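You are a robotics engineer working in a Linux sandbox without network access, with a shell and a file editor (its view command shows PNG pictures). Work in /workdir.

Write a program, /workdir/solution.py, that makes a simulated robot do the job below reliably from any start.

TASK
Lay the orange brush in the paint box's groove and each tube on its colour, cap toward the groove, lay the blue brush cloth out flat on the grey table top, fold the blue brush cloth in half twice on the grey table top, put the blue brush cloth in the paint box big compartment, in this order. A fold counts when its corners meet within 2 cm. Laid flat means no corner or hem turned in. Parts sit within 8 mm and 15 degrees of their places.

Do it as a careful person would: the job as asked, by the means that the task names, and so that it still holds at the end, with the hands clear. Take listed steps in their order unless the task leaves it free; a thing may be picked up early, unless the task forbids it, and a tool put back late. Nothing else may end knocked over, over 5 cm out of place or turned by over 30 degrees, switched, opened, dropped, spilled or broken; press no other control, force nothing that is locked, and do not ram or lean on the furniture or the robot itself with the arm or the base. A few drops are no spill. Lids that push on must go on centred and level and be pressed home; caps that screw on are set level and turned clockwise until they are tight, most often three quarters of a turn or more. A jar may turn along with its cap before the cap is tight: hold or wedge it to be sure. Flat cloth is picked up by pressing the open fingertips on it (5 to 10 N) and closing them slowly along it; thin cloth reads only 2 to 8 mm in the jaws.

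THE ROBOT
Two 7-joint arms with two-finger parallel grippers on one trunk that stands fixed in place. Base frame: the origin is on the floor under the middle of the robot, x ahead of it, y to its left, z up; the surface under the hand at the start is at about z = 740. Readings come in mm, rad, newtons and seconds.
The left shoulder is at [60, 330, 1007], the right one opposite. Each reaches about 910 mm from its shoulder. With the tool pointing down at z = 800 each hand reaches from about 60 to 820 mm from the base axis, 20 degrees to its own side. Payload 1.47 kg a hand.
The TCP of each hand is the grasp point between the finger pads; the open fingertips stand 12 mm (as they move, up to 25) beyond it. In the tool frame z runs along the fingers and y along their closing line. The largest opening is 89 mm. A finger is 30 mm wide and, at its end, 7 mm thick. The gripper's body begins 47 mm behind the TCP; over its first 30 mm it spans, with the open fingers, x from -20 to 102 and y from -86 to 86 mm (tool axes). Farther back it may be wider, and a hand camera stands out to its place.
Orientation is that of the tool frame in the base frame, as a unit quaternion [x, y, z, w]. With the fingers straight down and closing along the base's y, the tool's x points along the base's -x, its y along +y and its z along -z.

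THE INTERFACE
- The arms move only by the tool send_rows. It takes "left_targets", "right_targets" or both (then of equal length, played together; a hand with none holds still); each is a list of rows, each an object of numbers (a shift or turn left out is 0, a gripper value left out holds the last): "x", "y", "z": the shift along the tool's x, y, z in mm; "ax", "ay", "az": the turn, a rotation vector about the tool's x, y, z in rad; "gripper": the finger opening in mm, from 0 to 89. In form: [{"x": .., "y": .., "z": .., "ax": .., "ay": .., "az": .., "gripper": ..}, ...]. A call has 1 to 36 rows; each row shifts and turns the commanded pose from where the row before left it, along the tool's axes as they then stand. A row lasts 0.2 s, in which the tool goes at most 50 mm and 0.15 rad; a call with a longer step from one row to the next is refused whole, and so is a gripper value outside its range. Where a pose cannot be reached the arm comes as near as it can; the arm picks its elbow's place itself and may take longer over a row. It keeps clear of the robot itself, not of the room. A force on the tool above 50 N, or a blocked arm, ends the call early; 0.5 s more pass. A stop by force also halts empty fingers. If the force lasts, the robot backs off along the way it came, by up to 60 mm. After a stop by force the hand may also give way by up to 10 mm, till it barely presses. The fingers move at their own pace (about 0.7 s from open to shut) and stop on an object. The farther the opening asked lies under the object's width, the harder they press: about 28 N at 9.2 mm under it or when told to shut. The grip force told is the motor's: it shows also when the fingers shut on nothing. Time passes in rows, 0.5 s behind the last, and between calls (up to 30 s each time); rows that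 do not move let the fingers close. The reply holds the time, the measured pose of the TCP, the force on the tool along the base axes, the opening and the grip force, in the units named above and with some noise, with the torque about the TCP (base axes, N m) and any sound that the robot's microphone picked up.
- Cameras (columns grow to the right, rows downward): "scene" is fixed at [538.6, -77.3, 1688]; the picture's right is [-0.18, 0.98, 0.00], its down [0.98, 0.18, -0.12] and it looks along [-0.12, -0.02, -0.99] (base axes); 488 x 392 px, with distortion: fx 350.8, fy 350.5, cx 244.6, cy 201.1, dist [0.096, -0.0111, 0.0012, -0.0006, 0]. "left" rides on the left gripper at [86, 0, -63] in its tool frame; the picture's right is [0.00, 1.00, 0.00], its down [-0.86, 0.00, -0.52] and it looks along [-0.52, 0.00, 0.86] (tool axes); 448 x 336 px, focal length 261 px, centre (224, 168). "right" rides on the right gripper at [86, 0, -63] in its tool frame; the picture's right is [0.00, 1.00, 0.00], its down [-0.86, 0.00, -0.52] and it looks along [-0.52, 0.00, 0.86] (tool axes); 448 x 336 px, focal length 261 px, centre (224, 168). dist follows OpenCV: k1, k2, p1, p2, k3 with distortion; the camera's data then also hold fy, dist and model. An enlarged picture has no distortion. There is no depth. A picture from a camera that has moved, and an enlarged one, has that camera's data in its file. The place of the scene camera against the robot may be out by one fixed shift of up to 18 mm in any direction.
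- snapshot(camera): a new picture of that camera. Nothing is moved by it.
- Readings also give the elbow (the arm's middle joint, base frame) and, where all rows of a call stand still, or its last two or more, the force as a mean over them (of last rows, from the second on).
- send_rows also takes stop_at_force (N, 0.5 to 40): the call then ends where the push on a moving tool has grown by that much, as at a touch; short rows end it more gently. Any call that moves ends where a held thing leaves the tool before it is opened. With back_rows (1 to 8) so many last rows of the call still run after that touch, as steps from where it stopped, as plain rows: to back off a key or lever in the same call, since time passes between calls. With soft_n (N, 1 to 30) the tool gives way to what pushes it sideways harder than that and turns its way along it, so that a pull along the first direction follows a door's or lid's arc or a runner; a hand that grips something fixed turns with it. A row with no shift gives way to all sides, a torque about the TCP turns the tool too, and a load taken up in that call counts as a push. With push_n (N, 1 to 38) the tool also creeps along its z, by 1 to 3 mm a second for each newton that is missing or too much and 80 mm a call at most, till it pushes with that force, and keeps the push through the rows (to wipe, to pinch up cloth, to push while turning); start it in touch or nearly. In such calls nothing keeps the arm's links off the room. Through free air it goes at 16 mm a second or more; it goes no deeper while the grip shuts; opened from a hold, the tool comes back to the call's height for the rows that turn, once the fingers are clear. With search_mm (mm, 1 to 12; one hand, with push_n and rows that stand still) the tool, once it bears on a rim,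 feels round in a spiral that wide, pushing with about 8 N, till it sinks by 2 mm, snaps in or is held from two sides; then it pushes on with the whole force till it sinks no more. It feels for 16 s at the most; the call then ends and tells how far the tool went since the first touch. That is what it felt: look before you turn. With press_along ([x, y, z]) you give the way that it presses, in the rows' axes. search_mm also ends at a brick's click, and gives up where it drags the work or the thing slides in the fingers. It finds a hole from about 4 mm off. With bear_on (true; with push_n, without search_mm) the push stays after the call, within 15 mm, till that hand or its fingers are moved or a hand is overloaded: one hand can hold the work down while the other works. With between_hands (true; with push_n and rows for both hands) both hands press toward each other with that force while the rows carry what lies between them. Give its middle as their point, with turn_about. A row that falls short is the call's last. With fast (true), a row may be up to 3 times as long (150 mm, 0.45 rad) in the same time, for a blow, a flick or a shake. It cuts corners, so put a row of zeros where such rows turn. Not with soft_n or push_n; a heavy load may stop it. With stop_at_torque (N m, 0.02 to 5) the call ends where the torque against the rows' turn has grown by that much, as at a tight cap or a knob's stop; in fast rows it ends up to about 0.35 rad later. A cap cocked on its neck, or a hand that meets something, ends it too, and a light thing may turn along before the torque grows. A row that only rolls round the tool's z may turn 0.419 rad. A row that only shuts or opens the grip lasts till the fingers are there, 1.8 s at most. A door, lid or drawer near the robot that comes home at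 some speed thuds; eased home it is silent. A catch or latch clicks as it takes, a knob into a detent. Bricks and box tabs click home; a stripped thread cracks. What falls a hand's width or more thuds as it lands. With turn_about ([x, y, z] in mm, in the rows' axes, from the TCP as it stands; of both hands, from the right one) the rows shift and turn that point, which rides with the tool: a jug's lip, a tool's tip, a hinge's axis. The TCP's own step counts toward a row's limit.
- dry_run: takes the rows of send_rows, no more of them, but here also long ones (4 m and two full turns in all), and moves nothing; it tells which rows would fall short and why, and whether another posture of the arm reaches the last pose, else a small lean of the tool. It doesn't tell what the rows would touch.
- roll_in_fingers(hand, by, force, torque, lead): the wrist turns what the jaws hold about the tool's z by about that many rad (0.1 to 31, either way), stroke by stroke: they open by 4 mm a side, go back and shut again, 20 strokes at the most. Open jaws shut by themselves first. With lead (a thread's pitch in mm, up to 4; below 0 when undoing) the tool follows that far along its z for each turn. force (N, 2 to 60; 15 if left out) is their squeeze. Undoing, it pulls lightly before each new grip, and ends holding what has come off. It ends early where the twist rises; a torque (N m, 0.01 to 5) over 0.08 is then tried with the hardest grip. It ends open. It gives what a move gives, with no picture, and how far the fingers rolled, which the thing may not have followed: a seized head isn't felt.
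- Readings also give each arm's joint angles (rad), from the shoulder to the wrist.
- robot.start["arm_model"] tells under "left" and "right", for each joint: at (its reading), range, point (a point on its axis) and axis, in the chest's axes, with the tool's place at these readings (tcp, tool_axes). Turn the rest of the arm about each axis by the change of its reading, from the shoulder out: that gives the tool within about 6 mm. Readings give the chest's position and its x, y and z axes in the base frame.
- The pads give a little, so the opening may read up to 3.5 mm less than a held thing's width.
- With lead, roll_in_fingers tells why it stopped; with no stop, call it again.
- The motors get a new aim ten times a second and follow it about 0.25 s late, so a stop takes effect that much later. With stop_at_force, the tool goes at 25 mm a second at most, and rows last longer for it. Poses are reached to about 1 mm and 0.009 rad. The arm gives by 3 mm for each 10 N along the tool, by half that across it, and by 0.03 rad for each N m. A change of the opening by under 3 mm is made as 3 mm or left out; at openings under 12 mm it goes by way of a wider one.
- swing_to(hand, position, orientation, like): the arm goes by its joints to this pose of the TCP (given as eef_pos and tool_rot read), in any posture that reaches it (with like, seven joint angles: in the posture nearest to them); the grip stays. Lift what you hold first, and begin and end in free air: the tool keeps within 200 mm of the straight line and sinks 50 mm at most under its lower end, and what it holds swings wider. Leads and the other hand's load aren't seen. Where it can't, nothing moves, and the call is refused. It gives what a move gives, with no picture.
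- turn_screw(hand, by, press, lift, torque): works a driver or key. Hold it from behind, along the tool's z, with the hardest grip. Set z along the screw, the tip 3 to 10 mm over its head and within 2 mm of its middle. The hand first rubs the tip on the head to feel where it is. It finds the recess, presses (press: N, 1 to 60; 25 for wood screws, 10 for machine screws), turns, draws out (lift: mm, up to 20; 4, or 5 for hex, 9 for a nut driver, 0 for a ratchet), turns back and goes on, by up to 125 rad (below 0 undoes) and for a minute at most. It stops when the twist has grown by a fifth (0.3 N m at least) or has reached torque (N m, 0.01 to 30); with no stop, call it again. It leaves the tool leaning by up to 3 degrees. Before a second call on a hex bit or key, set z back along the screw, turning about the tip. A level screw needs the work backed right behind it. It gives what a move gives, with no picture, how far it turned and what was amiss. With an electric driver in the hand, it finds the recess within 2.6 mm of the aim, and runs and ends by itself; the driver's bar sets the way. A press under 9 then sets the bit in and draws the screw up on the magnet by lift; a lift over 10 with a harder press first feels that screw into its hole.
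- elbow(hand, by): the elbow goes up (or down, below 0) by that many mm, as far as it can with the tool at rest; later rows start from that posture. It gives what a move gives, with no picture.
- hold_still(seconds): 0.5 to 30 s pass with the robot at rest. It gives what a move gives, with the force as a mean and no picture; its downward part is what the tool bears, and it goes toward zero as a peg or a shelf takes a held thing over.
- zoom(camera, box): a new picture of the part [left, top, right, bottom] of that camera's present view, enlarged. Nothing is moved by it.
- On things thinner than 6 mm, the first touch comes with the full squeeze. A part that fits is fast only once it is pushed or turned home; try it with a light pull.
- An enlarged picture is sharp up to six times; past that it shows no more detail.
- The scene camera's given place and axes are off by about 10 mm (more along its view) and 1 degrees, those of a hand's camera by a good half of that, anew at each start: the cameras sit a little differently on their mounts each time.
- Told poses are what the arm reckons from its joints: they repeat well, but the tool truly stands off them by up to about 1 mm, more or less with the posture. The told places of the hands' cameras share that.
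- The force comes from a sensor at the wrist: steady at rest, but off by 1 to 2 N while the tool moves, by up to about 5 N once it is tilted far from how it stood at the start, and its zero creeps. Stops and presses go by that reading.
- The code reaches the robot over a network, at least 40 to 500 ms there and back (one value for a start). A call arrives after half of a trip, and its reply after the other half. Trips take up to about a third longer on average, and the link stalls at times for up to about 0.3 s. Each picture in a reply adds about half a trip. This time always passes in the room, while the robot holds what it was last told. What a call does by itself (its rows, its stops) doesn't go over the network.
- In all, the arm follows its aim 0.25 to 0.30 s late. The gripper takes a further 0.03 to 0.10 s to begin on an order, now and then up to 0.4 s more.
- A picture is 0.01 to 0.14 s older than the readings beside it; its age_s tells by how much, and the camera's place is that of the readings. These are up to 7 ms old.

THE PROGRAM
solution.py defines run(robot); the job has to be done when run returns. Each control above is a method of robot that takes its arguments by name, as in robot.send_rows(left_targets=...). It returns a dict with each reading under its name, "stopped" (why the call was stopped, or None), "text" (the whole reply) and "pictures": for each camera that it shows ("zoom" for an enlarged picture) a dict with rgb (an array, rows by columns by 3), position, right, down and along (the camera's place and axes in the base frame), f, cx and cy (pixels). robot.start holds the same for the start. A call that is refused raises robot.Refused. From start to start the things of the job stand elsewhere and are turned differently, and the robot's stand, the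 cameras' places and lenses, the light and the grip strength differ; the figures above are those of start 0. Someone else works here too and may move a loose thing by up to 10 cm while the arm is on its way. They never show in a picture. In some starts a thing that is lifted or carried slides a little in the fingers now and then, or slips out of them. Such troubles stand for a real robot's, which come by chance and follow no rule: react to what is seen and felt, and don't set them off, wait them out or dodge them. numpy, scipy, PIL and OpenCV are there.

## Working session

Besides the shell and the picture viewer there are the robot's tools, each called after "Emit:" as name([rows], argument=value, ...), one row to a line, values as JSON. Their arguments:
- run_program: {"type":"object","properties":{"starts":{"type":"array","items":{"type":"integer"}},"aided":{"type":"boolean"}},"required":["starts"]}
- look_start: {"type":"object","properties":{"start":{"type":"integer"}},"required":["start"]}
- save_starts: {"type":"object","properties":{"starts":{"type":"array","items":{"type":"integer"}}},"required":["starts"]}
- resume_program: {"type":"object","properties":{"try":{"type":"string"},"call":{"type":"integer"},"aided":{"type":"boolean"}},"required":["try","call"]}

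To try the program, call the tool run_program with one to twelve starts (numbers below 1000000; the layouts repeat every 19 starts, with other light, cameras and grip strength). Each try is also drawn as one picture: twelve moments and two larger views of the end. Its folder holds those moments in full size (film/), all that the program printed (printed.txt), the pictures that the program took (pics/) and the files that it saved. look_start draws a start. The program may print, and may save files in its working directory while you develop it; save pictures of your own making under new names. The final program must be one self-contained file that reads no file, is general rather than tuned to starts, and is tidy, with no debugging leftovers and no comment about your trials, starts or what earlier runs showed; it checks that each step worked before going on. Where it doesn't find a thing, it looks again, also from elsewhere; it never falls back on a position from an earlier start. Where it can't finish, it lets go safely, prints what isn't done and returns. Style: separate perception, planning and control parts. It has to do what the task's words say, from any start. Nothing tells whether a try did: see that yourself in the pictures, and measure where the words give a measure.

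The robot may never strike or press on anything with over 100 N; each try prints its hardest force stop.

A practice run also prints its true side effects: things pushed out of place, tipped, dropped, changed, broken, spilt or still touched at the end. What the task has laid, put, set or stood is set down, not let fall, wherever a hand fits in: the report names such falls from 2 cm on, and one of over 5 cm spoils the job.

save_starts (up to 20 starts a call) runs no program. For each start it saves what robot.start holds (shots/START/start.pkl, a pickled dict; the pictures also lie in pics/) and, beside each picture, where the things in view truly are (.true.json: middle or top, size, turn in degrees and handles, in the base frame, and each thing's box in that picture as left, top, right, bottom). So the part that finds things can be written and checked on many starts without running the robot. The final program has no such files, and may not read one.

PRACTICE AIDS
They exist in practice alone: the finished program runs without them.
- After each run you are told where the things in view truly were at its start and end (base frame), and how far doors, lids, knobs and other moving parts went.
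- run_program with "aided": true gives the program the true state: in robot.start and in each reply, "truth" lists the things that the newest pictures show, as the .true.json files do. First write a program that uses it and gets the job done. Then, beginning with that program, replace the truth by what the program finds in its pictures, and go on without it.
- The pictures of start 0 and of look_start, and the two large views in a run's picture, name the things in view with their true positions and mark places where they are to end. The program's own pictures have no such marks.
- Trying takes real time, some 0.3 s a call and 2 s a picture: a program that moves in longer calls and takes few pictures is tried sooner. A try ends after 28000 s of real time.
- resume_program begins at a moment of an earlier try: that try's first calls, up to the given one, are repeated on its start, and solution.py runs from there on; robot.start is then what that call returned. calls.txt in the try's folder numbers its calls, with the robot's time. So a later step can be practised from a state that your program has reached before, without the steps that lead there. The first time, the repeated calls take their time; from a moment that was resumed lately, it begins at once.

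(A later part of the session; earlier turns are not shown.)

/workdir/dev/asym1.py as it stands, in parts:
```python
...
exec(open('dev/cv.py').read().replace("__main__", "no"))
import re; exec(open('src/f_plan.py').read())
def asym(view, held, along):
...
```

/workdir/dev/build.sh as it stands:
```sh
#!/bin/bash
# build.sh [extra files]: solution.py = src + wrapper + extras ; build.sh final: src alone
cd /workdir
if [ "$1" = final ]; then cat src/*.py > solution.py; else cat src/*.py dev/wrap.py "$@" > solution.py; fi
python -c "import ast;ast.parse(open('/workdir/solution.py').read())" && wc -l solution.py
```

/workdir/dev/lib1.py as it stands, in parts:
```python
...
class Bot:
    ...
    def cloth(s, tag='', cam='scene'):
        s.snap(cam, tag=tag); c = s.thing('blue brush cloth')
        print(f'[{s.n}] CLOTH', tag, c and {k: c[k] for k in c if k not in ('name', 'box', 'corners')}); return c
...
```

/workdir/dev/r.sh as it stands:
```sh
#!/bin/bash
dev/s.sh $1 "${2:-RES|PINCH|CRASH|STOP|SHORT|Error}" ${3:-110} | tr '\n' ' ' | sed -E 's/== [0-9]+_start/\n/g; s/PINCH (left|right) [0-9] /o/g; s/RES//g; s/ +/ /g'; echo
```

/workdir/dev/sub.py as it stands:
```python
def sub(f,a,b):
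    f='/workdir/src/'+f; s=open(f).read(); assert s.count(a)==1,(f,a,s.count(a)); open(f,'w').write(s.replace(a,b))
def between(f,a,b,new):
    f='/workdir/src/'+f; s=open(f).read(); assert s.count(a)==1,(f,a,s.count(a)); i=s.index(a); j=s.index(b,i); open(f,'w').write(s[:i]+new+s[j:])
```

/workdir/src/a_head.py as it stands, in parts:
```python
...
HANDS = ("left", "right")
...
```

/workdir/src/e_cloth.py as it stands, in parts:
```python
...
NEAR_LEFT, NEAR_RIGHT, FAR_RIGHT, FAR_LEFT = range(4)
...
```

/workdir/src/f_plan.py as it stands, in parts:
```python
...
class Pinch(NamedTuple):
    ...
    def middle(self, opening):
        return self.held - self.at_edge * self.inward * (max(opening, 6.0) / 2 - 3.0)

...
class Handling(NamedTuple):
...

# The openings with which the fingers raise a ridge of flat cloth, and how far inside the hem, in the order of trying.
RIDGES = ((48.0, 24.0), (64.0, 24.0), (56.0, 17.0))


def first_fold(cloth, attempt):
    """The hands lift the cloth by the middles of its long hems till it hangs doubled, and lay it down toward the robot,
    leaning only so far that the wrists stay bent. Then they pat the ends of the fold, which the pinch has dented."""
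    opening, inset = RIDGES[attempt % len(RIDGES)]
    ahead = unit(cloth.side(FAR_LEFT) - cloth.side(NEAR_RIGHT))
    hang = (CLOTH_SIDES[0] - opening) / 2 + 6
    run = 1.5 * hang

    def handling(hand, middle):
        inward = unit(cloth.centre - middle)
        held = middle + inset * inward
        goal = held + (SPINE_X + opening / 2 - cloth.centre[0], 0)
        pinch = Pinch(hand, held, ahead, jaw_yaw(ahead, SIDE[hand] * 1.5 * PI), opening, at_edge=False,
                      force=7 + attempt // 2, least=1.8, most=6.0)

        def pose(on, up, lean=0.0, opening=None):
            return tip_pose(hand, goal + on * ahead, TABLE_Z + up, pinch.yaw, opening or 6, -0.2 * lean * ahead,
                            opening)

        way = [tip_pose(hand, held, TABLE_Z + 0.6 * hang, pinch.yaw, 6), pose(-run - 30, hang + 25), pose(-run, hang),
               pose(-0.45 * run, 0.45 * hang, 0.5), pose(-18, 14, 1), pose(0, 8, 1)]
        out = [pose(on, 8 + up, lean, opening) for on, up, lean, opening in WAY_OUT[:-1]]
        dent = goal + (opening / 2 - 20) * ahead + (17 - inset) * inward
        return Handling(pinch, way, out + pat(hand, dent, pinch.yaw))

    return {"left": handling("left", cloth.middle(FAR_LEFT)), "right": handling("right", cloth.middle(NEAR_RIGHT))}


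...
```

```bash
cd /workdir; cp -r src old_src_103; cat dev/x17.py; python - <<'E'
exec(open('/workdir/dev/sub.py').read())
sub('f_plan.py','''# The openings with which the fingers raise a ridge of flat cloth, and how far inside the hem, in the order of trying.
RIDGES = ((48.0, 24.0), (64.0, 24.0), (56.0, 17.0))
''','''# In the order of trying: the opening from which the fingers raise a ridge of flat cloth, and how far inside the left
# and the right hem they stand.
RIDGES = ((48.0, 20.0, 24.0), (48.0, 17.0, 27.0), (60.0, 20.0, 24.0))
''')
sub('f_plan.py','    opening, inset = RIDGES[attempt % len(RIDGES)]\n','    opening, *insets = RIDGES[attempt % len(RIDGES)]\n')
sub('f_plan.py','    def handling(hand, middle):\n','    def handling(hand, middle, inset):\n')
sub('f_plan.py','''    return {"left": handling("left", cloth.middle(FAR_LEFT)), "right": handling("right", cloth.middle(NEAR_RIGHT))}
''','''    return {hand: handling(hand, cloth.middle(k), inset) for hand, k, inset in zip(HANDS, (FAR_LEFT, NEAR_RIGHT), insets)}
''')
E
grep -n "^HANDS" src/a_head.py; awk 'length>120' src/*.py
```

```text
def experiment(robot):
    job = Job(robot); job.survey(); job.uncover(); job.lay_flat()
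    job.fold(first_fold, 1, (30, 0)); rep1(job)
    try: job.fold(second_fold, 2, (0, -70))
    finally: rep(job, 'f2')
def fmt(v): return ','.join(str(int(x)) for x in np.round(v))
def rep1(job):
    t = _true('blue brush cloth'); C = np.array(t['own_corners'], float); C = C[np.argsort(C[:, 1])]
    R, L = C[:2][np.argsort(C[:2, 2], kind='stable')], C[2:][np.argsort(C[2:, 2], kind='stable')]
    print('RES f1', fmt((L[1] - L[0])[:2]), fmt((R[1] - R[0])[:2]), 'top', int(t['top_z']), fmt(job.cloth.lengths))
def rep(job, tag):
    t = _true('blue brush cloth'); C = np.array(t['own_corners'], float); C = C[np.argsort(C[:, 2], kind='stable')]
    print('RES', tag, *[fmt(p - C[0]) for p in C[1:]], f'max {max(distance(a, b) for a in C for b in C):.0f}', 'top', int(t['top_z']))
26:HANDS = ("left", "right")
    return {hand: handling(hand, cloth.middle(k), inset) for hand, k, inset in zip(HANDS, (FAR_LEFT, NEAR_RIGHT), insets)}
```

```bash
cd /workdir; python - <<'E'
exec(open('/workdir/dev/sub.py').read())
sub('f_plan.py','''    return {hand: handling(hand, cloth.middle(k), inset) for hand, k, inset in zip(HANDS, (FAR_LEFT, NEAR_RIGHT), insets)}
''','''    return {"left": handling("left", cloth.middle(FAR_LEFT), left_inset),
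            "right": handling("right", cloth.middle(NEAR_RIGHT), right_inset)}
''')
sub('f_plan.py','    opening, *insets = ','    opening, left_inset, right_inset = ')
E
printf '\n\n' | cat - dev/x17.py > dev/x17b.py; dev/build.sh dev/x17b.py
```

```text
1794 solution.py
```

Emit:
run_program(starts=[315,316,361,364,367,373,378,386,395,397,403,408], aided=true)

```text
start 315: the program ran to its end; ended at 186 s after 76 calls; force stops 0; side effects: none; picture: runs/104_start315/film.png
truly, at the start (base frame, mm): white small tube middle [548.0, 246.0, 754.0], turned -90.0 degrees; yellow small tube middle [444.0, 114.0, 754.0], turned 90.0 degrees; red small tube middle [548.0, 114.0, 754.0], turned 90.0 degrees; green small tube middle [444.0, 246.0, 754.0], turned -90.0 degrees; blue small tube middle [496.0, 114.0, 754.0], turned 90.0 degrees; black small tube middle [496.0, 246.0, 754.0], turned -90.0 degrees; orange brush middle [589.0, 180.0, 752.0], turned -90.0 degrees; blue brush cloth middle [758.0, 188.0, 745.0], its own corners [[555.0, 304.0, 762.0], [613.0, 12.0, 763.0], [921.0, 68.0, 741.0], [907.0, 365.0, 741.0]], 96% lying open; grey table top top [573.0, -270.0, 740.0], turned 90.0 degrees; paint box big compartment top [512.0, 180.0, 746.0], turned -90.0 degrees; paint box middle [438.0, 180.0, 753.0], turned -90.0 degrees; canvas key middle [389.0, 419.0, 759.0], turned -180.0 degrees; canvas key middle [441.0, 419.0, 759.0], turned -180.0 degrees; canvas key middle [337.0, 419.0, 759.0], turned -180.0 degrees; canvas key middle [493.0, 419.0, 759.0], turned -180.0 degrees; key rest middle [415.0, 455.0, 748.0], turned -90.0 degrees
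truly, at the end (base frame, mm): white small tube middle [548.0, 246.0, 754.0], turned -90.0 degrees; yellow small tube middle [444.0, 114.0, 754.0], turned 90.0 degrees; red small tube middle [548.0, 114.0, 754.0], turned 90.0 degrees; green small tube middle [444.0, 246.0, 754.0], turned -90.0 degrees; blue small tube middle [496.0, 114.0, 754.0], turned 90.0 degrees; black small tube middle [496.0, 246.0, 754.0], turned -90.0 degrees; orange brush middle [589.0, 180.0, 752.0], turned -90.0 degrees; blue brush cloth middle [486.0, -224.0, 746.0], its own corners [[571.0, -293.0, 747.0], [570.0, -295.0, 741.0], [573.0, -294.0, 743.0], [566.0, -301.0, 744.0]], 27% lying open; grey table top top [573.0, -270.0, 740.0], turned 90.0 degrees; paint box big compartment top [512.0, 180.0, 746.0], turned -90.0 degrees; canvas key middle [337.0, 499.0, 759.0], turned 180.0 degrees; canvas key middle [389.0, 499.0, 759.0], turned 180.0 degrees; canvas key middle [441.0, 499.0, 759.0], turned 180.0 degrees; canvas key middle [337.0, 419.0, 759.0], turned -180.0 degrees; canvas key middle [389.0, 419.0, 759.0], turned -180.0 degrees; key rest middle [415.0, 455.0, 748.0], turned -90.0 degrees

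start 316: the program ran to its end; ended at 201 s after 77 calls; force stops 0; side effects: none; picture: runs/104_start316/film.png
truly, at the start (base frame, mm): white small tube middle [548.0, 246.0, 754.0], turned -90.0 degrees; yellow small tube middle [444.0, 114.0, 754.0], turned 90.0 degrees; red small tube middle [548.0, 115.0, 754.0], turned 90.0 degrees; green small tube middle [444.0, 246.0, 754.0], turned -90.0 degrees; blue small tube middle [496.0, 114.0, 754.0], turned 90.0 degrees; black small tube middle [496.0, 246.0, 754.0], turned -90.0 degrees; blue brush cloth middle [730.0, 127.0, 746.0], its own corners [[560.0, 292.0, 754.0], [538.0, 4.0, 741.0], [897.0, -32.0, 741.0], [912.0, 270.0, 741.0]], 100% lying open; grey table top top [573.0, -270.0, 740.0], turned 90.0 degrees; paint box big compartment top [512.0, 180.0, 746.0], turned -90.0 degrees; canvas key middle [441.0, 419.0, 759.0], turned -180.0 degrees; canvas key middle [389.0, 419.0, 759.0], turned -180.0 degrees; canvas key middle [493.0, 419.0, 759.0], turned -180.0 degrees; canvas key middle [337.0, 419.0, 759.0], turned -180.0 degrees; key rest middle [415.0, 455.0, 748.0], turned -90.0 degrees; canvas key middle [441.0, 499.0, 759.0], turned -180.0 degrees; canvas key middle [389.0, 499.0, 759.0], turned -180.0 degrees
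truly, at the end (base frame, mm): white small tube middle [548.0, 246.0, 754.0], turned -90.0 degrees; yellow small tube middle [444.0, 114.0, 754.0], turned 90.0 degrees; red small tube middle [548.0, 115.0, 754.0], turned 90.0 degrees; green small tube middle [444.0, 246.0, 754.0], turned -90.0 degrees; blue small tube middle [496.0, 114.0, 754.0], turned 90.0 degrees; black small tube middle [496.0, 246.0, 754.0], turned -90.0 degrees; orange brush middle [589.0, 181.0, 752.0], turned -90.0 degrees; blue brush cloth middle [487.0, -231.0, 745.0], its own corners [[577.0, -297.0, 748.0], [570.0, -298.0, 741.0], [572.0, -300.0, 743.0], [571.0, -303.0, 744.0]], 27% lying open; grey table top top [573.0, -270.0, 740.0], turned 90.0 degrees; paint box big compartment top [512.0, 180.0, 746.0], turned -90.0 degrees; canvas key middle [337.0, 499.0, 759.0], turned -180.0 degrees; canvas key middle [389.0, 499.0, 759.0], turned -180.0 degrees; canvas key middle [337.0, 419.0, 759.0], turned -180.0 degrees; canvas key middle [389.0, 419.0, 759.0], turned -180.0 degrees; key rest middle [415.0, 455.0, 748.0], turned -90.0 degrees; canvas key middle [441.0, 419.0, 759.0], turned -180.0 degrees

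start 361: the program ran to its end; ended at 179 s after 75 calls; force stops 0; side effects: none; picture: runs/104_start361/film.png
truly, at the start (base frame, mm): white small tube middle [548.0, 146.0, 754.0], turned -90.0 degrees; yellow small tube middle [444.0, 14.0, 754.0], turned 90.0 degrees; red small tube middle [548.0, 15.0, 754.0], turned 90.0 degrees; green small tube middle [444.0, 146.0, 754.0], turned -90.0 degrees; blue small tube middle [496.0, 14.0, 754.0], turned 90.0 degrees; black small tube middle [496.0, 146.0, 754.0], turned -90.0 degrees; blue brush cloth middle [714.0, 22.0, 747.0], its own corners [[559.0, 201.0, 751.0], [513.0, -79.0, 741.0], [867.0, -151.0, 741.0], [907.0, 149.0, 741.0]], 100% lying open; grey table top top [573.0, -370.0, 740.0], turned 90.0 degrees; paint box big compartment top [512.0, 80.0, 746.0], turned -90.0 degrees; paint box middle [438.0, 80.0, 753.0], turned -90.0 degrees; canvas key middle [441.0, 319.0, 759.0], turned -180.0 degrees; canvas key middle [389.0, 319.0, 759.0], turned -180.0 degrees; canvas key middle [493.0, 319.0, 759.0], turned -180.0 degrees; canvas key middle [337.0, 319.0, 759.0], turned -180.0 degrees; key rest middle [415.0, 355.0, 748.0], turned -90.0 degrees; canvas key middle [441.0, 399.0, 759.0], turned -180.0 degrees
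truly, at the end (base frame, mm): white small tube middle [548.0, 146.0, 754.0], turned -90.0 degrees; yellow small tube middle [444.0, 14.0, 754.0], turned 90.0 degrees; red small tube middle [548.0, 15.0, 754.0], turned 90.0 degrees; green small tube middle [444.0, 146.0, 754.0], turned -90.0 degrees; blue small tube middle [496.0, 14.0, 754.0], turned 90.0 degrees; black small tube middle [496.0, 146.0, 754.0], turned -90.0 degrees; orange brush middle [589.0, 81.0, 752.0], turned -90.0 degrees; blue brush cloth middle [488.0, -332.0, 746.0], its own corners [[580.0, -398.0, 746.0], [570.0, -399.0, 741.0], [574.0, -399.0, 743.0], [572.0, -408.0, 743.0]], 27% lying open; grey table top top [573.0, -370.0, 740.0], turned 90.0 degrees; paint box big compartment top [512.0, 80.0, 746.0], turned -90.0 degrees; long stretcher bar middle [275.0, 660.0, 757.0], turned 90.0 degrees; canvas key middle [337.0, 399.0, 759.0], turned -180.0 degrees; canvas key middle [389.0, 399.0, 759.0], turned -180.0 degrees; canvas key middle [441.0, 399.0, 759.0], turned -180.0 degrees; canvas key middle [493.0, 399.0, 759.0], turned -180.0 degrees; key rest middle [415.0, 355.0, 748.0], turned -90.0 degrees

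start 364: the program ran to its end; ended at 199 s after 76 calls; force stops 0; side effects: none; picture: runs/104_start364/film.png
truly, at the start (base frame, mm): white small tube middle [548.0, 296.0, 754.0], turned -90.0 degrees; yellow small tube middle [444.0, 164.0, 754.0], turned 90.0 degrees; red small tube middle [548.0, 164.0, 754.0], turned 90.0 degrees; green small tube middle [444.0, 296.0, 754.0], turned -90.0 degrees; blue small tube middle [496.0, 164.0, 754.0], turned 90.0 degrees; black small tube middle [496.0, 296.0, 754.0], turned -90.0 degrees; orange brush middle [589.0, 230.0, 752.0], turned -90.0 degrees; blue brush cloth middle [763.0, 214.0, 745.0], its own corners [[576.0, 348.0, 747.0], [597.0, 60.0, 741.0], [928.0, 82.0, 741.0], [923.0, 381.0, 741.0]], 99% lying open; grey table top top [573.0, -220.0, 740.0], turned 90.0 degrees; paint box big compartment top [512.0, 230.0, 746.0], turned -90.0 degrees; paint box middle [438.0, 230.0, 753.0], turned -90.0 degrees; canvas key middle [389.0, 469.0, 759.0], turned -180.0 degrees; canvas key middle [337.0, 469.0, 759.0], turned -180.0 degrees; canvas key middle [441.0, 469.0, 759.0], turned -180.0 degrees; canvas key middle [493.0, 469.0, 759.0], turned -180.0 degrees; key rest middle [415.0, 505.0, 748.0], turned -90.0 degrees
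truly, at the end (base frame, mm): white small tube middle [548.0, 296.0, 754.0], turned -90.0 degrees; yellow small tube middle [444.0, 164.0, 754.0], turned 90.0 degrees; red small tube middle [548.0, 164.0, 754.0], turned 90.0 degrees; green small tube middle [444.0, 296.0, 754.0], turned -90.0 degrees; blue small tube middle [496.0, 164.0, 754.0], turned 90.0 degrees; black small tube middle [496.0, 296.0, 754.0], turned -90.0 degrees; orange brush middle [589.0, 230.0, 752.0], turned -90.0 degrees; blue brush cloth middle [487.0, -177.0, 746.0], its own corners [[574.0, -242.0, 747.0], [570.0, -249.0, 741.0], [573.0, -248.0, 742.0], [569.0, -250.0, 744.0]], 27% lying open; grey table top top [573.0, -220.0, 740.0], turned 90.0 degrees; paint box big compartment top [512.0, 230.0, 746.0], turned -90.0 degrees; canvas key middle [337.0, 549.0, 759.0], turned 180.0 degrees; canvas key middle [389.0, 549.0, 759.0], turned 180.0 degrees; canvas key middle [337.0, 469.0, 759.0], turned -180.0 degrees; canvas key middle [389.0, 469.0, 759.0], turned -180.0 degrees; canvas key middle [441.0, 549.0, 759.0], turned 180.0 degrees; key rest middle [415.0, 505.0, 748.0], turned -90.0 degrees

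start 367: the program ran to its end; ended at 194 s after 78 calls; force stops 0; side effects: none; picture: runs/104_start367/film.png
truly, at the start (base frame, mm): white small tube middle [548.0, 246.0, 754.0], turned -90.0 degrees; yellow small tube middle [444.0, 114.0, 754.0], turned 90.0 degrees; red small tube middle [548.0, 115.0, 754.0], turned 90.0 degrees; green small tube middle [444.0, 246.0, 754.0], turned -90.0 degrees; blue small tube middle [496.0, 114.0, 754.0], turned 90.0 degrees; black small tube middle [496.0, 246.0, 754.0], turned -90.0 degrees; blue brush cloth middle [738.0, 120.0, 745.0], its own corners [[575.0, 291.0, 748.0], [542.0, 3.0, 741.0], [900.0, -44.0, 741.0], [925.0, 257.0, 741.0]], 100% lying open; grey table top top [573.0, -270.0, 740.0], turned 90.0 degrees; paint box big compartment top [512.0, 180.0, 746.0], turned -90.0 degrees; canvas key middle [441.0, 419.0, 759.0], turned -180.0 degrees; canvas key middle [493.0, 419.0, 759.0], turned -180.0 degrees; canvas key middle [389.0, 419.0, 759.0], turned -180.0 degrees; canvas key middle [337.0, 419.0, 759.0], turned -180.0 degrees; key rest middle [415.0, 455.0, 748.0], turned -90.0 degrees; canvas key middle [441.0, 499.0, 759.0], turned -180.0 degrees; canvas key middle [493.0, 499.0, 759.0], turned -180.0 degrees
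truly, at the end (base frame, mm): white small tube middle [548.0, 246.0, 754.0], turned -90.0 degrees; yellow small tube middle [444.0, 114.0, 754.0], turned 90.0 degrees; red small tube middle [548.0, 115.0, 754.0], turned 90.0 degrees; green small tube middle [444.0, 246.0, 754.0], turned -90.0 degrees; blue small tube middle [496.0, 114.0, 754.0], turned 90.0 degrees; black small tube middle [496.0, 246.0, 754.0], turned -90.0 degrees; orange brush middle [589.0, 181.0, 752.0], turned -90.0 degrees; blue brush cloth middle [486.0, -229.0, 746.0], its own corners [[571.0, -295.0, 747.0], [570.0, -301.0, 741.0], [573.0, -300.0, 743.0], [566.0, -303.0, 744.0]], 27% lying open; grey table top top [573.0, -270.0, 740.0], turned 90.0 degrees; paint box big compartment top [512.0, 180.0, 746.0], turned -90.0 degrees; canvas key middle [337.0, 499.0, 759.0], turned -180.0 degrees; canvas key middle [389.0, 499.0, 759.0], turned -180.0 degrees; canvas key middle [441.0, 499.0, 759.0], turned -180.0 degrees; canvas key middle [337.0, 419.0, 759.0], turned -180.0 degrees; canvas key middle [389.0, 419.0, 759.0], turned -180.0 degrees; key rest middle [415.0, 455.0, 748.0], turned -90.0 degrees

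start 373: the program ran to its end; ended at 187 s after 78 calls; force stops 0; side effects: none; picture: runs/104_start373/film.png
truly, at the start (base frame, mm): white small tube middle [548.0, 246.0, 754.0], turned -90.0 degrees; yellow small tube middle [444.0, 114.0, 754.0], turned 90.0 degrees; red small tube middle [548.0, 115.0, 754.0], turned 90.0 degrees; green small tube middle [444.0, 246.0, 754.0], turned -90.0 degrees; blue small tube middle [496.0, 114.0, 754.0], turned 90.0 degrees; black small tube middle [496.0, 246.0, 754.0], turned -90.0 degrees; blue brush cloth middle [730.0, 127.0, 746.0], its own corners [[560.0, 292.0, 754.0], [538.0, 4.0, 741.0], [897.0, -32.0, 741.0], [912.0, 270.0, 741.0]], 100% lying open; grey table top top [573.0, -270.0, 740.0], turned 90.0 degrees; paint box big compartment top [512.0, 180.0, 746.0], turned -90.0 degrees; paint box middle [438.0, 180.0, 753.0], turned -90.0 degrees; canvas key middle [389.0, 419.0, 759.0], turned -180.0 degrees; canvas key middle [441.0, 419.0, 759.0], turned -180.0 degrees; canvas key middle [337.0, 419.0, 759.0], turned -180.0 degrees; canvas key middle [493.0, 419.0, 759.0], turned -180.0 degrees; key rest middle [415.0, 455.0, 748.0], turned -90.0 degrees; canvas key middle [389.0, 499.0, 759.0], turned -180.0 degrees
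truly, at the end (base frame, mm): white small tube middle [548.0, 246.0, 754.0], turned -90.0 degrees; yellow small tube middle [444.0, 114.0, 754.0], turned 90.0 degrees; red small tube middle [548.0, 115.0, 754.0], turned 90.0 degrees; green small tube middle [444.0, 246.0, 754.0], turned -90.0 degrees; blue small tube middle [496.0, 114.0, 754.0], turned 90.0 degrees; black small tube middle [496.0, 246.0, 754.0], turned -90.0 degrees; orange brush middle [589.0, 181.0, 752.0], turned -90.0 degrees; blue brush cloth middle [487.0, -224.0, 746.0], its own corners [[581.0, -286.0, 747.0], [570.0, -292.0, 741.0], [573.0, -292.0, 743.0], [572.0, -296.0, 744.0]], 28% lying open; grey table top top [573.0, -270.0, 740.0], turned 90.0 degrees; paint box big compartment top [512.0, 180.0, 746.0], turned -90.0 degrees; canvas key middle [337.0, 499.0, 759.0], turned -180.0 degrees; canvas key middle [389.0, 499.0, 759.0], turned -180.0 degrees; canvas key middle [441.0, 499.0, 759.0], turned -180.0 degrees; canvas key middle [337.0, 419.0, 759.0], turned -180.0 degrees; canvas key middle [389.0, 419.0, 759.0], turned -180.0 degrees; key rest middle [415.0, 455.0, 748.0], turned -90.0 degrees

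start 378: the program ran to its end; ended at 210 s after 79 calls; force stops 0; side effects: none; picture: runs/104_start378/film.png
truly, at the start (base frame, mm): white small tube middle [548.0, 246.0, 754.0], turned -90.0 degrees; yellow small tube middle [444.0, 114.0, 754.0], turned 90.0 degrees; red small tube middle [548.0, 114.0, 754.0], turned 90.0 degrees; green small tube middle [444.0, 246.0, 754.0], turned -90.0 degrees; blue small tube middle [496.0, 114.0, 754.0], turned 90.0 degrees; black small tube middle [496.0, 246.0, 754.0], turned -90.0 degrees; blue brush cloth middle [733.0, 133.0, 746.0], its own corners [[574.0, 307.0, 747.0], [538.0, 23.0, 742.0], [893.0, -35.0, 741.0], [923.0, 266.0, 741.0]], 100% lying open; grey table top top [572.0, -270.0, 740.0], turned 90.0 degrees; paint box big compartment top [512.0, 180.0, 746.0], turned -90.0 degrees; paint box middle [438.0, 180.0, 753.0], turned -90.0 degrees; canvas key middle [441.0, 419.0, 759.0], turned -180.0 degrees; canvas key middle [389.0, 419.0, 759.0], turned -180.0 degrees; canvas key middle [493.0, 419.0, 759.0], turned -180.0 degrees; key rest middle [415.0, 455.0, 748.0], turned -90.0 degrees; canvas key middle [441.0, 499.0, 759.0], turned 180.0 degrees; canvas key middle [389.0, 499.0, 759.0], turned 180.0 degrees
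truly, at the end (base frame, mm): white small tube middle [548.0, 246.0, 754.0], turned -90.0 degrees; yellow small tube middle [444.0, 114.0, 754.0], turned 90.0 degrees; red small tube middle [548.0, 114.0, 754.0], turned 90.0 degrees; green small tube middle [444.0, 246.0, 754.0], turned -90.0 degrees; blue small tube middle [496.0, 114.0, 754.0], turned 90.0 degrees; black small tube middle [496.0, 246.0, 754.0], turned -90.0 degrees; orange brush middle [589.0, 180.0, 752.0], turned -90.0 degrees; blue brush cloth middle [487.0, -235.0, 745.0], its own corners [[578.0, -300.0, 747.0], [566.0, -305.0, 741.0], [570.0, -306.0, 743.0], [573.0, -309.0, 744.0]], 28% lying open; grey table top top [572.0, -270.0, 740.0], turned 90.0 degrees; paint box big compartment top [512.0, 180.0, 746.0], turned -90.0 degrees; canvas key middle [337.0, 499.0, 759.0], turned 180.0 degrees; canvas key middle [389.0, 499.0, 759.0], turned 180.0 degrees; canvas key middle [441.0, 499.0, 759.0], turned 180.0 degrees; canvas key middle [337.0, 419.0, 759.0], turned -180.0 degrees; canvas key middle [389.0, 419.0, 759.0], turned -180.0 degrees; key rest middle [415.0, 455.0, 748.0], turned -90.0 degrees

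start 386: the program ran to its end; ended at 211 s after 77 calls; force stops 0; side effects: none; picture: runs/104_start386/film.png
truly, at the start (base frame, mm): white small tube middle [548.0, 246.0, 754.0], turned -90.0 degrees; yellow small tube middle [444.0, 114.0, 754.0], turned 90.0 degrees; red small tube middle [548.0, 114.0, 754.0], turned 90.0 degrees; green small tube middle [444.0, 246.0, 754.0], turned -90.0 degrees; blue small tube middle [496.0, 114.0, 754.0], turned 90.0 degrees; black small tube middle [496.0, 246.0, 754.0], turned -90.0 degrees; blue brush cloth middle [738.0, 120.0, 745.0], its own corners [[575.0, 291.0, 748.0], [542.0, 3.0, 741.0], [900.0, -44.0, 741.0], [925.0, 257.0, 741.0]], 100% lying open; grey table top top [573.0, -270.0, 740.0], turned 90.0 degrees; paint box big compartment top [512.0, 180.0, 746.0], turned -90.0 degrees; canvas key middle [441.0, 419.0, 759.0], turned -180.0 degrees; canvas key middle [389.0, 419.0, 759.0], turned -180.0 degrees; canvas key middle [493.0, 419.0, 759.0], turned -180.0 degrees; canvas key middle [337.0, 419.0, 759.0], turned -180.0 degrees; paint box middle [438.0, 180.0, 753.0], turned -90.0 degrees; key rest middle [415.0, 455.0, 748.0], turned -90.0 degrees; canvas key middle [441.0, 499.0, 759.0], turned 180.0 degrees
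truly, at the end (base frame, mm): white small tube middle [548.0, 246.0, 754.0], turned -90.0 degrees; yellow small tube middle [444.0, 114.0, 754.0], turned 90.0 degrees; red small tube middle [548.0, 114.0, 754.0], turned 90.0 degrees; green small tube middle [444.0, 246.0, 754.0], turned -90.0 degrees; blue small tube middle [496.0, 114.0, 754.0], turned 90.0 degrees; black small tube middle [496.0, 246.0, 754.0], turned -90.0 degrees; orange brush middle [589.0, 180.0, 752.0], turned -90.0 degrees; blue brush cloth middle [487.0, -231.0, 746.0], its own corners [[575.0, -295.0, 746.0], [569.0, -304.0, 741.0], [572.0, -302.0, 742.0], [569.0, -305.0, 744.0]], 28% lying open; grey table top top [573.0, -270.0, 740.0], turned 90.0 degrees; paint box big compartment top [512.0, 180.0, 746.0], turned -90.0 degrees; canvas key middle [337.0, 499.0, 759.0], turned 180.0 degrees; canvas key middle [389.0, 499.0, 759.0], turned 180.0 degrees; canvas key middle [441.0, 499.0, 759.0], turned 180.0 degrees; canvas key middle [337.0, 419.0, 759.0], turned -180.0 degrees; canvas key middle [389.0, 419.0, 759.0], turned -180.0 degrees; key rest middle [415.0, 455.0, 748.0], turned -90.0 degrees

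start 395: the program ran to its end; ended at 192 s after 77 calls; force stops 0; side effects: none; picture: runs/104_start395/film.png
truly, at the start (base frame, mm): white small tube middle [548.0, 246.0, 754.0], turned -90.0 degrees; yellow small tube middle [444.0, 114.0, 754.0], turned 90.0 degrees; red small tube middle [548.0, 114.0, 754.0], turned 90.0 degrees; green small tube middle [444.0, 246.0, 754.0], turned -90.0 degrees; blue small tube middle [496.0, 114.0, 754.0], turned 90.0 degrees; black small tube middle [496.0, 246.0, 754.0], turned -90.0 degrees; orange brush middle [589.0, 180.0, 752.0], turned -90.0 degrees; blue brush cloth middle [751.0, 107.0, 744.0], its own corners [[572.0, 260.0, 750.0], [567.0, -32.0, 741.0], [931.0, -40.0, 741.0], [923.0, 263.0, 741.0]], 100% lying open; grey table top top [572.0, -270.0, 740.0], turned 90.0 degrees; paint box big compartment top [512.0, 180.0, 746.0], turned -90.0 degrees; paint box middle [438.0, 180.0, 753.0], turned -90.0 degrees; canvas key middle [493.0, 419.0, 759.0], turned -180.0 degrees; canvas key middle [441.0, 419.0, 759.0], turned -180.0 degrees; canvas key middle [389.0, 419.0, 759.0], turned -180.0 degrees; key rest middle [415.0, 455.0, 748.0], turned -90.0 degrees; canvas key middle [493.0, 499.0, 759.0], turned 180.0 degrees
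truly, at the end (base frame, mm): white small tube middle [548.0, 246.0, 754.0], turned -90.0 degrees; yellow small tube middle [444.0, 114.0, 754.0], turned 90.0 degrees; red small tube middle [548.0, 114.0, 754.0], turned 90.0 degrees; green small tube middle [444.0, 246.0, 754.0], turned -90.0 degrees; blue small tube middle [496.0, 114.0, 754.0], turned 90.0 degrees; black small tube middle [496.0, 246.0, 754.0], turned -90.0 degrees; orange brush middle [589.0, 180.0, 752.0], turned -90.0 degrees; blue brush cloth middle [486.0, -230.0, 747.0], its own corners [[570.0, -301.0, 747.0], [570.0, -298.0, 741.0], [572.0, -301.0, 743.0], [567.0, -306.0, 744.0]], 26% lying open; grey table top top [572.0, -270.0, 740.0], turned 90.0 degrees; paint box big compartment top [512.0, 180.0, 746.0], turned -90.0 degrees; canvas key middle [337.0, 499.0, 759.0], turned 180.0 degrees; canvas key middle [389.0, 499.0, 759.0], turned 180.0 degrees; canvas key middle [441.0, 499.0, 759.0], turned 180.0 degrees; canvas key middle [337.0, 419.0, 759.0], turned -180.0 degrees; canvas key middle [389.0, 419.0, 759.0], turned -180.0 degrees; key rest middle [415.0, 455.0, 748.0], turned -90.0 degrees

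start 397: the program ran to its end; ended at 213 s after 80 calls; force stops 0; side effects: none; picture: runs/104_start397/film.png
truly, at the start (base frame, mm): white small tube middle [548.0, 246.0, 754.0], turned -90.0 degrees; yellow small tube middle [444.0, 114.0, 754.0], turned 90.0 degrees; red small tube middle [548.0, 114.0, 754.0], turned 90.0 degrees; green small tube middle [444.0, 246.0, 754.0], turned -90.0 degrees; blue small tube middle [496.0, 114.0, 754.0], turned 90.0 degrees; black small tube middle [496.0, 246.0, 754.0], turned -90.0 degrees; blue brush cloth middle [733.0, 133.0, 746.0], its own corners [[574.0, 307.0, 747.0], [538.0, 23.0, 742.0], [893.0, -35.0, 741.0], [923.0, 266.0, 741.0]], 100% lying open; grey table top top [572.0, -270.0, 740.0], turned 90.0 degrees; paint box big compartment top [512.0, 180.0, 746.0], turned -90.0 degrees; canvas key middle [493.0, 419.0, 759.0], turned -180.0 degrees; canvas key middle [441.0, 419.0, 759.0], turned -180.0 degrees; canvas key middle [389.0, 419.0, 759.0], turned -180.0 degrees; canvas key middle [493.0, 499.0, 759.0], turned 180.0 degrees; key rest middle [415.0, 455.0, 748.0], turned -90.0 degrees; canvas key middle [441.0, 499.0, 759.0], turned 180.0 degrees; canvas key middle [337.0, 419.0, 759.0], turned -180.0 degrees
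truly, at the end (base frame, mm): white small tube middle [548.0, 246.0, 754.0], turned -90.0 degrees; yellow small tube middle [444.0, 114.0, 754.0], turned 90.0 degrees; red small tube middle [548.0, 114.0, 754.0], turned 90.0 degrees; green small tube middle [444.0, 246.0, 754.0], turned -90.0 degrees; blue small tube middle [496.0, 114.0, 754.0], turned 90.0 degrees; black small tube middle [496.0, 246.0, 754.0], turned -90.0 degrees; orange brush middle [589.0, 180.0, 752.0], turned -90.0 degrees; blue brush cloth middle [487.0, -230.0, 745.0], its own corners [[572.0, -296.0, 747.0], [569.0, -305.0, 741.0], [573.0, -305.0, 743.0], [567.0, -304.0, 744.0]], 28% lying open; grey table top top [572.0, -270.0, 740.0], turned 90.0 degrees; paint box big compartment top [512.0, 180.0, 746.0], turned -90.0 degrees; canvas key middle [337.0, 499.0, 759.0], turned 180.0 degrees; canvas key middle [389.0, 499.0, 759.0], turned 180.0 degrees; canvas key middle [441.0, 499.0, 759.0], turned 180.0 degrees; canvas key middle [337.0, 419.0, 759.0], turned -180.0 degrees; canvas key middle [389.0, 419.0, 759.0], turned -180.0 degrees; key rest middle [415.0, 455.0, 748.0], turned -90.0 degrees

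start 403: the program ran to its end; ended at 203 s after 79 calls; force stops 0; side effects: none; picture: runs/104_start403/film.png
truly, at the start (base frame, mm): white small tube middle [548.0, 246.0, 754.0], turned -90.0 degrees; yellow small tube middle [444.0, 114.0, 754.0], turned 90.0 degrees; red small tube middle [548.0, 115.0, 754.0], turned 90.0 degrees; green small tube middle [444.0, 246.0, 754.0], turned -90.0 degrees; blue small tube middle [496.0, 114.0, 754.0], turned 90.0 degrees; black small tube middle [496.0, 246.0, 754.0], turned -90.0 degrees; blue brush cloth middle [736.0, 174.0, 746.0], its own corners [[571.0, 346.0, 761.0], [543.0, 53.0, 766.0], [896.0, 6.0, 741.0], [926.0, 307.0, 741.0]], 100% lying open; grey table top top [573.0, -270.0, 740.0], turned 90.0 degrees; paint box big compartment top [512.0, 180.0, 746.0], turned -90.0 degrees; canvas key middle [493.0, 419.0, 759.0], turned -180.0 degrees; canvas key middle [441.0, 419.0, 759.0], turned -180.0 degrees; canvas key middle [493.0, 499.0, 759.0], turned -180.0 degrees; canvas key middle [441.0, 499.0, 759.0], turned -180.0 degrees; canvas key middle [389.0, 419.0, 759.0], turned -180.0 degrees; key rest middle [415.0, 455.0, 748.0], turned -90.0 degrees; canvas key middle [389.0, 499.0, 759.0], turned -180.0 degrees
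truly, at the end (base frame, mm): white small tube middle [548.0, 246.0, 754.0], turned -90.0 degrees; yellow small tube middle [444.0, 114.0, 754.0], turned 90.0 degrees; red small tube middle [548.0, 115.0, 754.0], turned 90.0 degrees; green small tube middle [444.0, 246.0, 754.0], turned -90.0 degrees; blue small tube middle [496.0, 114.0, 754.0], turned 90.0 degrees; black small tube middle [496.0, 246.0, 754.0], turned -90.0 degrees; orange brush middle [589.0, 181.0, 752.0], turned -90.0 degrees; blue brush cloth middle [487.0, -234.0, 746.0], its own corners [[569.0, -305.0, 746.0], [569.0, -301.0, 741.0], [572.0, -304.0, 743.0], [567.0, -312.0, 744.0]], 27% lying open; grey table top top [573.0, -270.0, 740.0], turned 90.0 degrees; paint box big compartment top [512.0, 180.0, 746.0], turned -90.0 degrees; canvas key middle [337.0, 499.0, 759.0], turned -180.0 degrees; canvas key middle [389.0, 499.0, 759.0], turned -180.0 degrees; canvas key middle [441.0, 499.0, 759.0], turned -180.0 degrees; canvas key middle [337.0, 419.0, 759.0], turned -180.0 degrees; canvas key middle [389.0, 419.0, 759.0], turned -180.0 degrees; key rest middle [415.0, 455.0, 748.0], turned -90.0 degrees

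start 408: the program ran to its end; ended at 193 s after 78 calls; force stops 0; side effects: none; picture: runs/104_start408/film.png
truly, at the start (base frame, mm): white small tube middle [548.0, 246.0, 754.0], turned -90.0 degrees; yellow small tube middle [444.0, 114.0, 754.0], turned 90.0 degrees; red small tube middle [548.0, 115.0, 754.0], turned 90.0 degrees; green small tube middle [444.0, 246.0, 754.0], turned -90.0 degrees; blue small tube middle [496.0, 114.0, 754.0], turned 90.0 degrees; black small tube middle [496.0, 246.0, 754.0], turned -90.0 degrees; blue brush cloth middle [726.0, 151.0, 746.0], its own corners [[528.0, 278.0, 756.0], [560.0, -6.0, 741.0], [920.0, 25.0, 741.0], [879.0, 325.0, 741.0]], 100% lying open; grey table top top [573.0, -270.0, 740.0], turned 90.0 degrees; paint box big compartment top [512.0, 180.0, 746.0], turned -90.0 degrees; canvas key middle [441.0, 419.0, 759.0], turned -180.0 degrees; canvas key middle [389.0, 419.0, 759.0], turned -180.0 degrees; canvas key middle [493.0, 419.0, 759.0], turned -180.0 degrees; canvas key middle [337.0, 419.0, 759.0], turned -180.0 degrees; key rest middle [415.0, 455.0, 748.0], turned -90.0 degrees; canvas key middle [441.0, 499.0, 759.0], turned -180.0 degrees; canvas key middle [389.0, 499.0, 759.0], turned -180.0 degrees
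truly, at the end (base frame, mm): white small tube middle [548.0, 246.0, 754.0], turned -90.0 degrees; yellow small tube middle [444.0, 114.0, 754.0], turned 90.0 degrees; red small tube middle [548.0, 115.0, 754.0], turned 90.0 degrees; green small tube middle [444.0, 246.0, 754.0], turned -90.0 degrees; blue small tube middle [496.0, 114.0, 754.0], turned 90.0 degrees; black small tube middle [496.0, 246.0, 754.0], turned -90.0 degrees; orange brush middle [589.0, 181.0, 752.0], turned -90.0 degrees; blue brush cloth middle [487.0, -227.0, 746.0], its own corners [[573.0, -297.0, 747.0], [569.0, -297.0, 741.0], [572.0, -299.0, 743.0], [568.0, -303.0, 744.0]], 26% lying open; grey table top top [573.0, -270.0, 740.0], turned 90.0 degrees; paint box big compartment top [512.0, 180.0, 746.0], turned -90.0 degrees; canvas key middle [337.0, 499.0, 759.0], turned -180.0 degrees; canvas key middle [389.0, 499.0, 759.0], turned -180.0 degrees; canvas key middle [441.0, 499.0, 759.0], turned -180.0 degrees; canvas key middle [337.0, 419.0, 759.0], turned -180.0 degrees; canvas key middle [389.0, 419.0, 759.0], turned -180.0 degrees; key rest middle [415.0, 455.0, 748.0], turned -90.0 degrees
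```

```bash
cd /workdir; dev/r.sh 104 'RES|PINCH|NOTE|CRASH' | cut -c1-330; python dev/asym.py 104 | cut -c1-90
```

```text
315 o2.4 True o2.4 True f1 -3,-3 3,0 top 759 302,184,308,178 o6.0 True f2 3,1,2 -4,-6,3 1,2,6 max 10 top 774 
316 o2.3 True o2.3 True f1 -3,-3 2,-2 top 758 305,185,309,178 o5.9 True f2 2,-2,2 1,-5,3 7,1,7 max 10 top 765 
361 o2.4 True o2.4 True f1 -6,0 4,0 top 759 304,186,307,179 o6.0 True f2 4,0,2 2,-9,2 10,1,5 max 13 top 769 
364 o2.4 True o2.4 True f1 -3,-1 3,1 top 759 303,186,304,177 o6.8 True f2 3,1,1 -1,-1,3 4,7,6 max 10 top 773 
367 o2.4 True o2.4 True f1 -2,-1 3,1 top 759 302,182,304,178 o6.4 True f2 3,1,2 -4,-2,3 1,6,6 max 10 top 771 
373 o2.4 True o2.4 True f1 -5,-1 4,0 top 759 305,184,307,177 o6.5 True f2 3,0,2 2,-4,3 11,6,6 max 14 top 772 
378 o2.3 True o2.3 True f1 -3,-1 5,-1 top 759 303,187,307,177 o6.4 True f2 4,-1,2 7,-4,3 12,5,6 max 14 top 771 
386 o2.3 True o2.3 True f1 -3,0 3,2 top 759 300,183,303,176 o6.8 True f2 3,2,1 0,-1,3 6,9,5 max 12 top 769 
395 o2.4 True o2.4 True f1 -3,-3 3,-3 top 759 304,184,309,179 o5.1 True f2 2,-3,2 -3,-8,3 0,-3,6 max 9 top 787 
397 o2.5 True o2.5 True f1 -4,-1 4,0 top 758 301,185,306,177 o6.7 True f2 4,0,2 -2,1,3 3,9,6 max 11 top 769 
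403 o2.3 True o2.3 True f1 -4,-3 3,-2 top 759 305,185,309,178 o10.9 True f2 3,-3,2 -2,-11,3 0,-4,5 max 12 top 773 
408 o2.4 True o2.4 True f1 -3,-3 3,-2 top 758 303,184,307,177 o6.5 True f2 3,-2,2 -1,-6,3 4,0,6 max 8 top 772 
303 300 104_386 n 1 o 6.8 L 4 4 5 4 R -4 -4 -4 -4 sh 0.4
304 302 104_367 n 1 o 6.4 L 4 4 5 4 R -4 -4 -4 -2 sh 0.1
304 303 104_364 n 1 o 6.8 L 2 4 4 3 R -2 -2 -3 -2 sh -0.1
306 301 104_397 n 1 o 6.7 L 4 4 4 4 R -2 -3 -2 -1 sh -0.0
307 305 104_373 n 1 o 6.5 L 4 4 4 4 R -4 -3 -4 -2 sh -0.2
307 303 104_378 n 1 o 6.4 L 4 4 4 4 R -4 -5 -4 -3 sh 0.5
307 304 104_361 n 1 o 6.0 L 4 4 5 4 R -4 -4 -4 -4 sh -0.6
307 303 104_408 n 1 o 6.5 L 3 4 4 4 R -4 -5 -5 -4 sh -0.1
308 302 104_315 n 1 o 6.0 L 4 4 5 4 R -4 -5 -6 -4 sh 0.1
309 305 104_316 n 1 o 5.9 L 3 4 4 3 R -3 -4 -4 -2 sh -1.0
309 304 104_395 n 1 o 5.1 L 4 4 5 4 R -5 -4 -6 -4 sh -0.4
309 305 104_403 n 1 o 10.9 L 4 5 5 4 R -6 -5 -5 -4 sh -0.7
```

```bash
cd /workdir; dev/build.sh final; awk 'length>120' solution.py; python -m pyflakes solution.py 2>&1 | head; cp solution.py final_105.py; cp -r src old_src_105
```

```text
1685 solution.py
python3.13: No module named pyflakes
```

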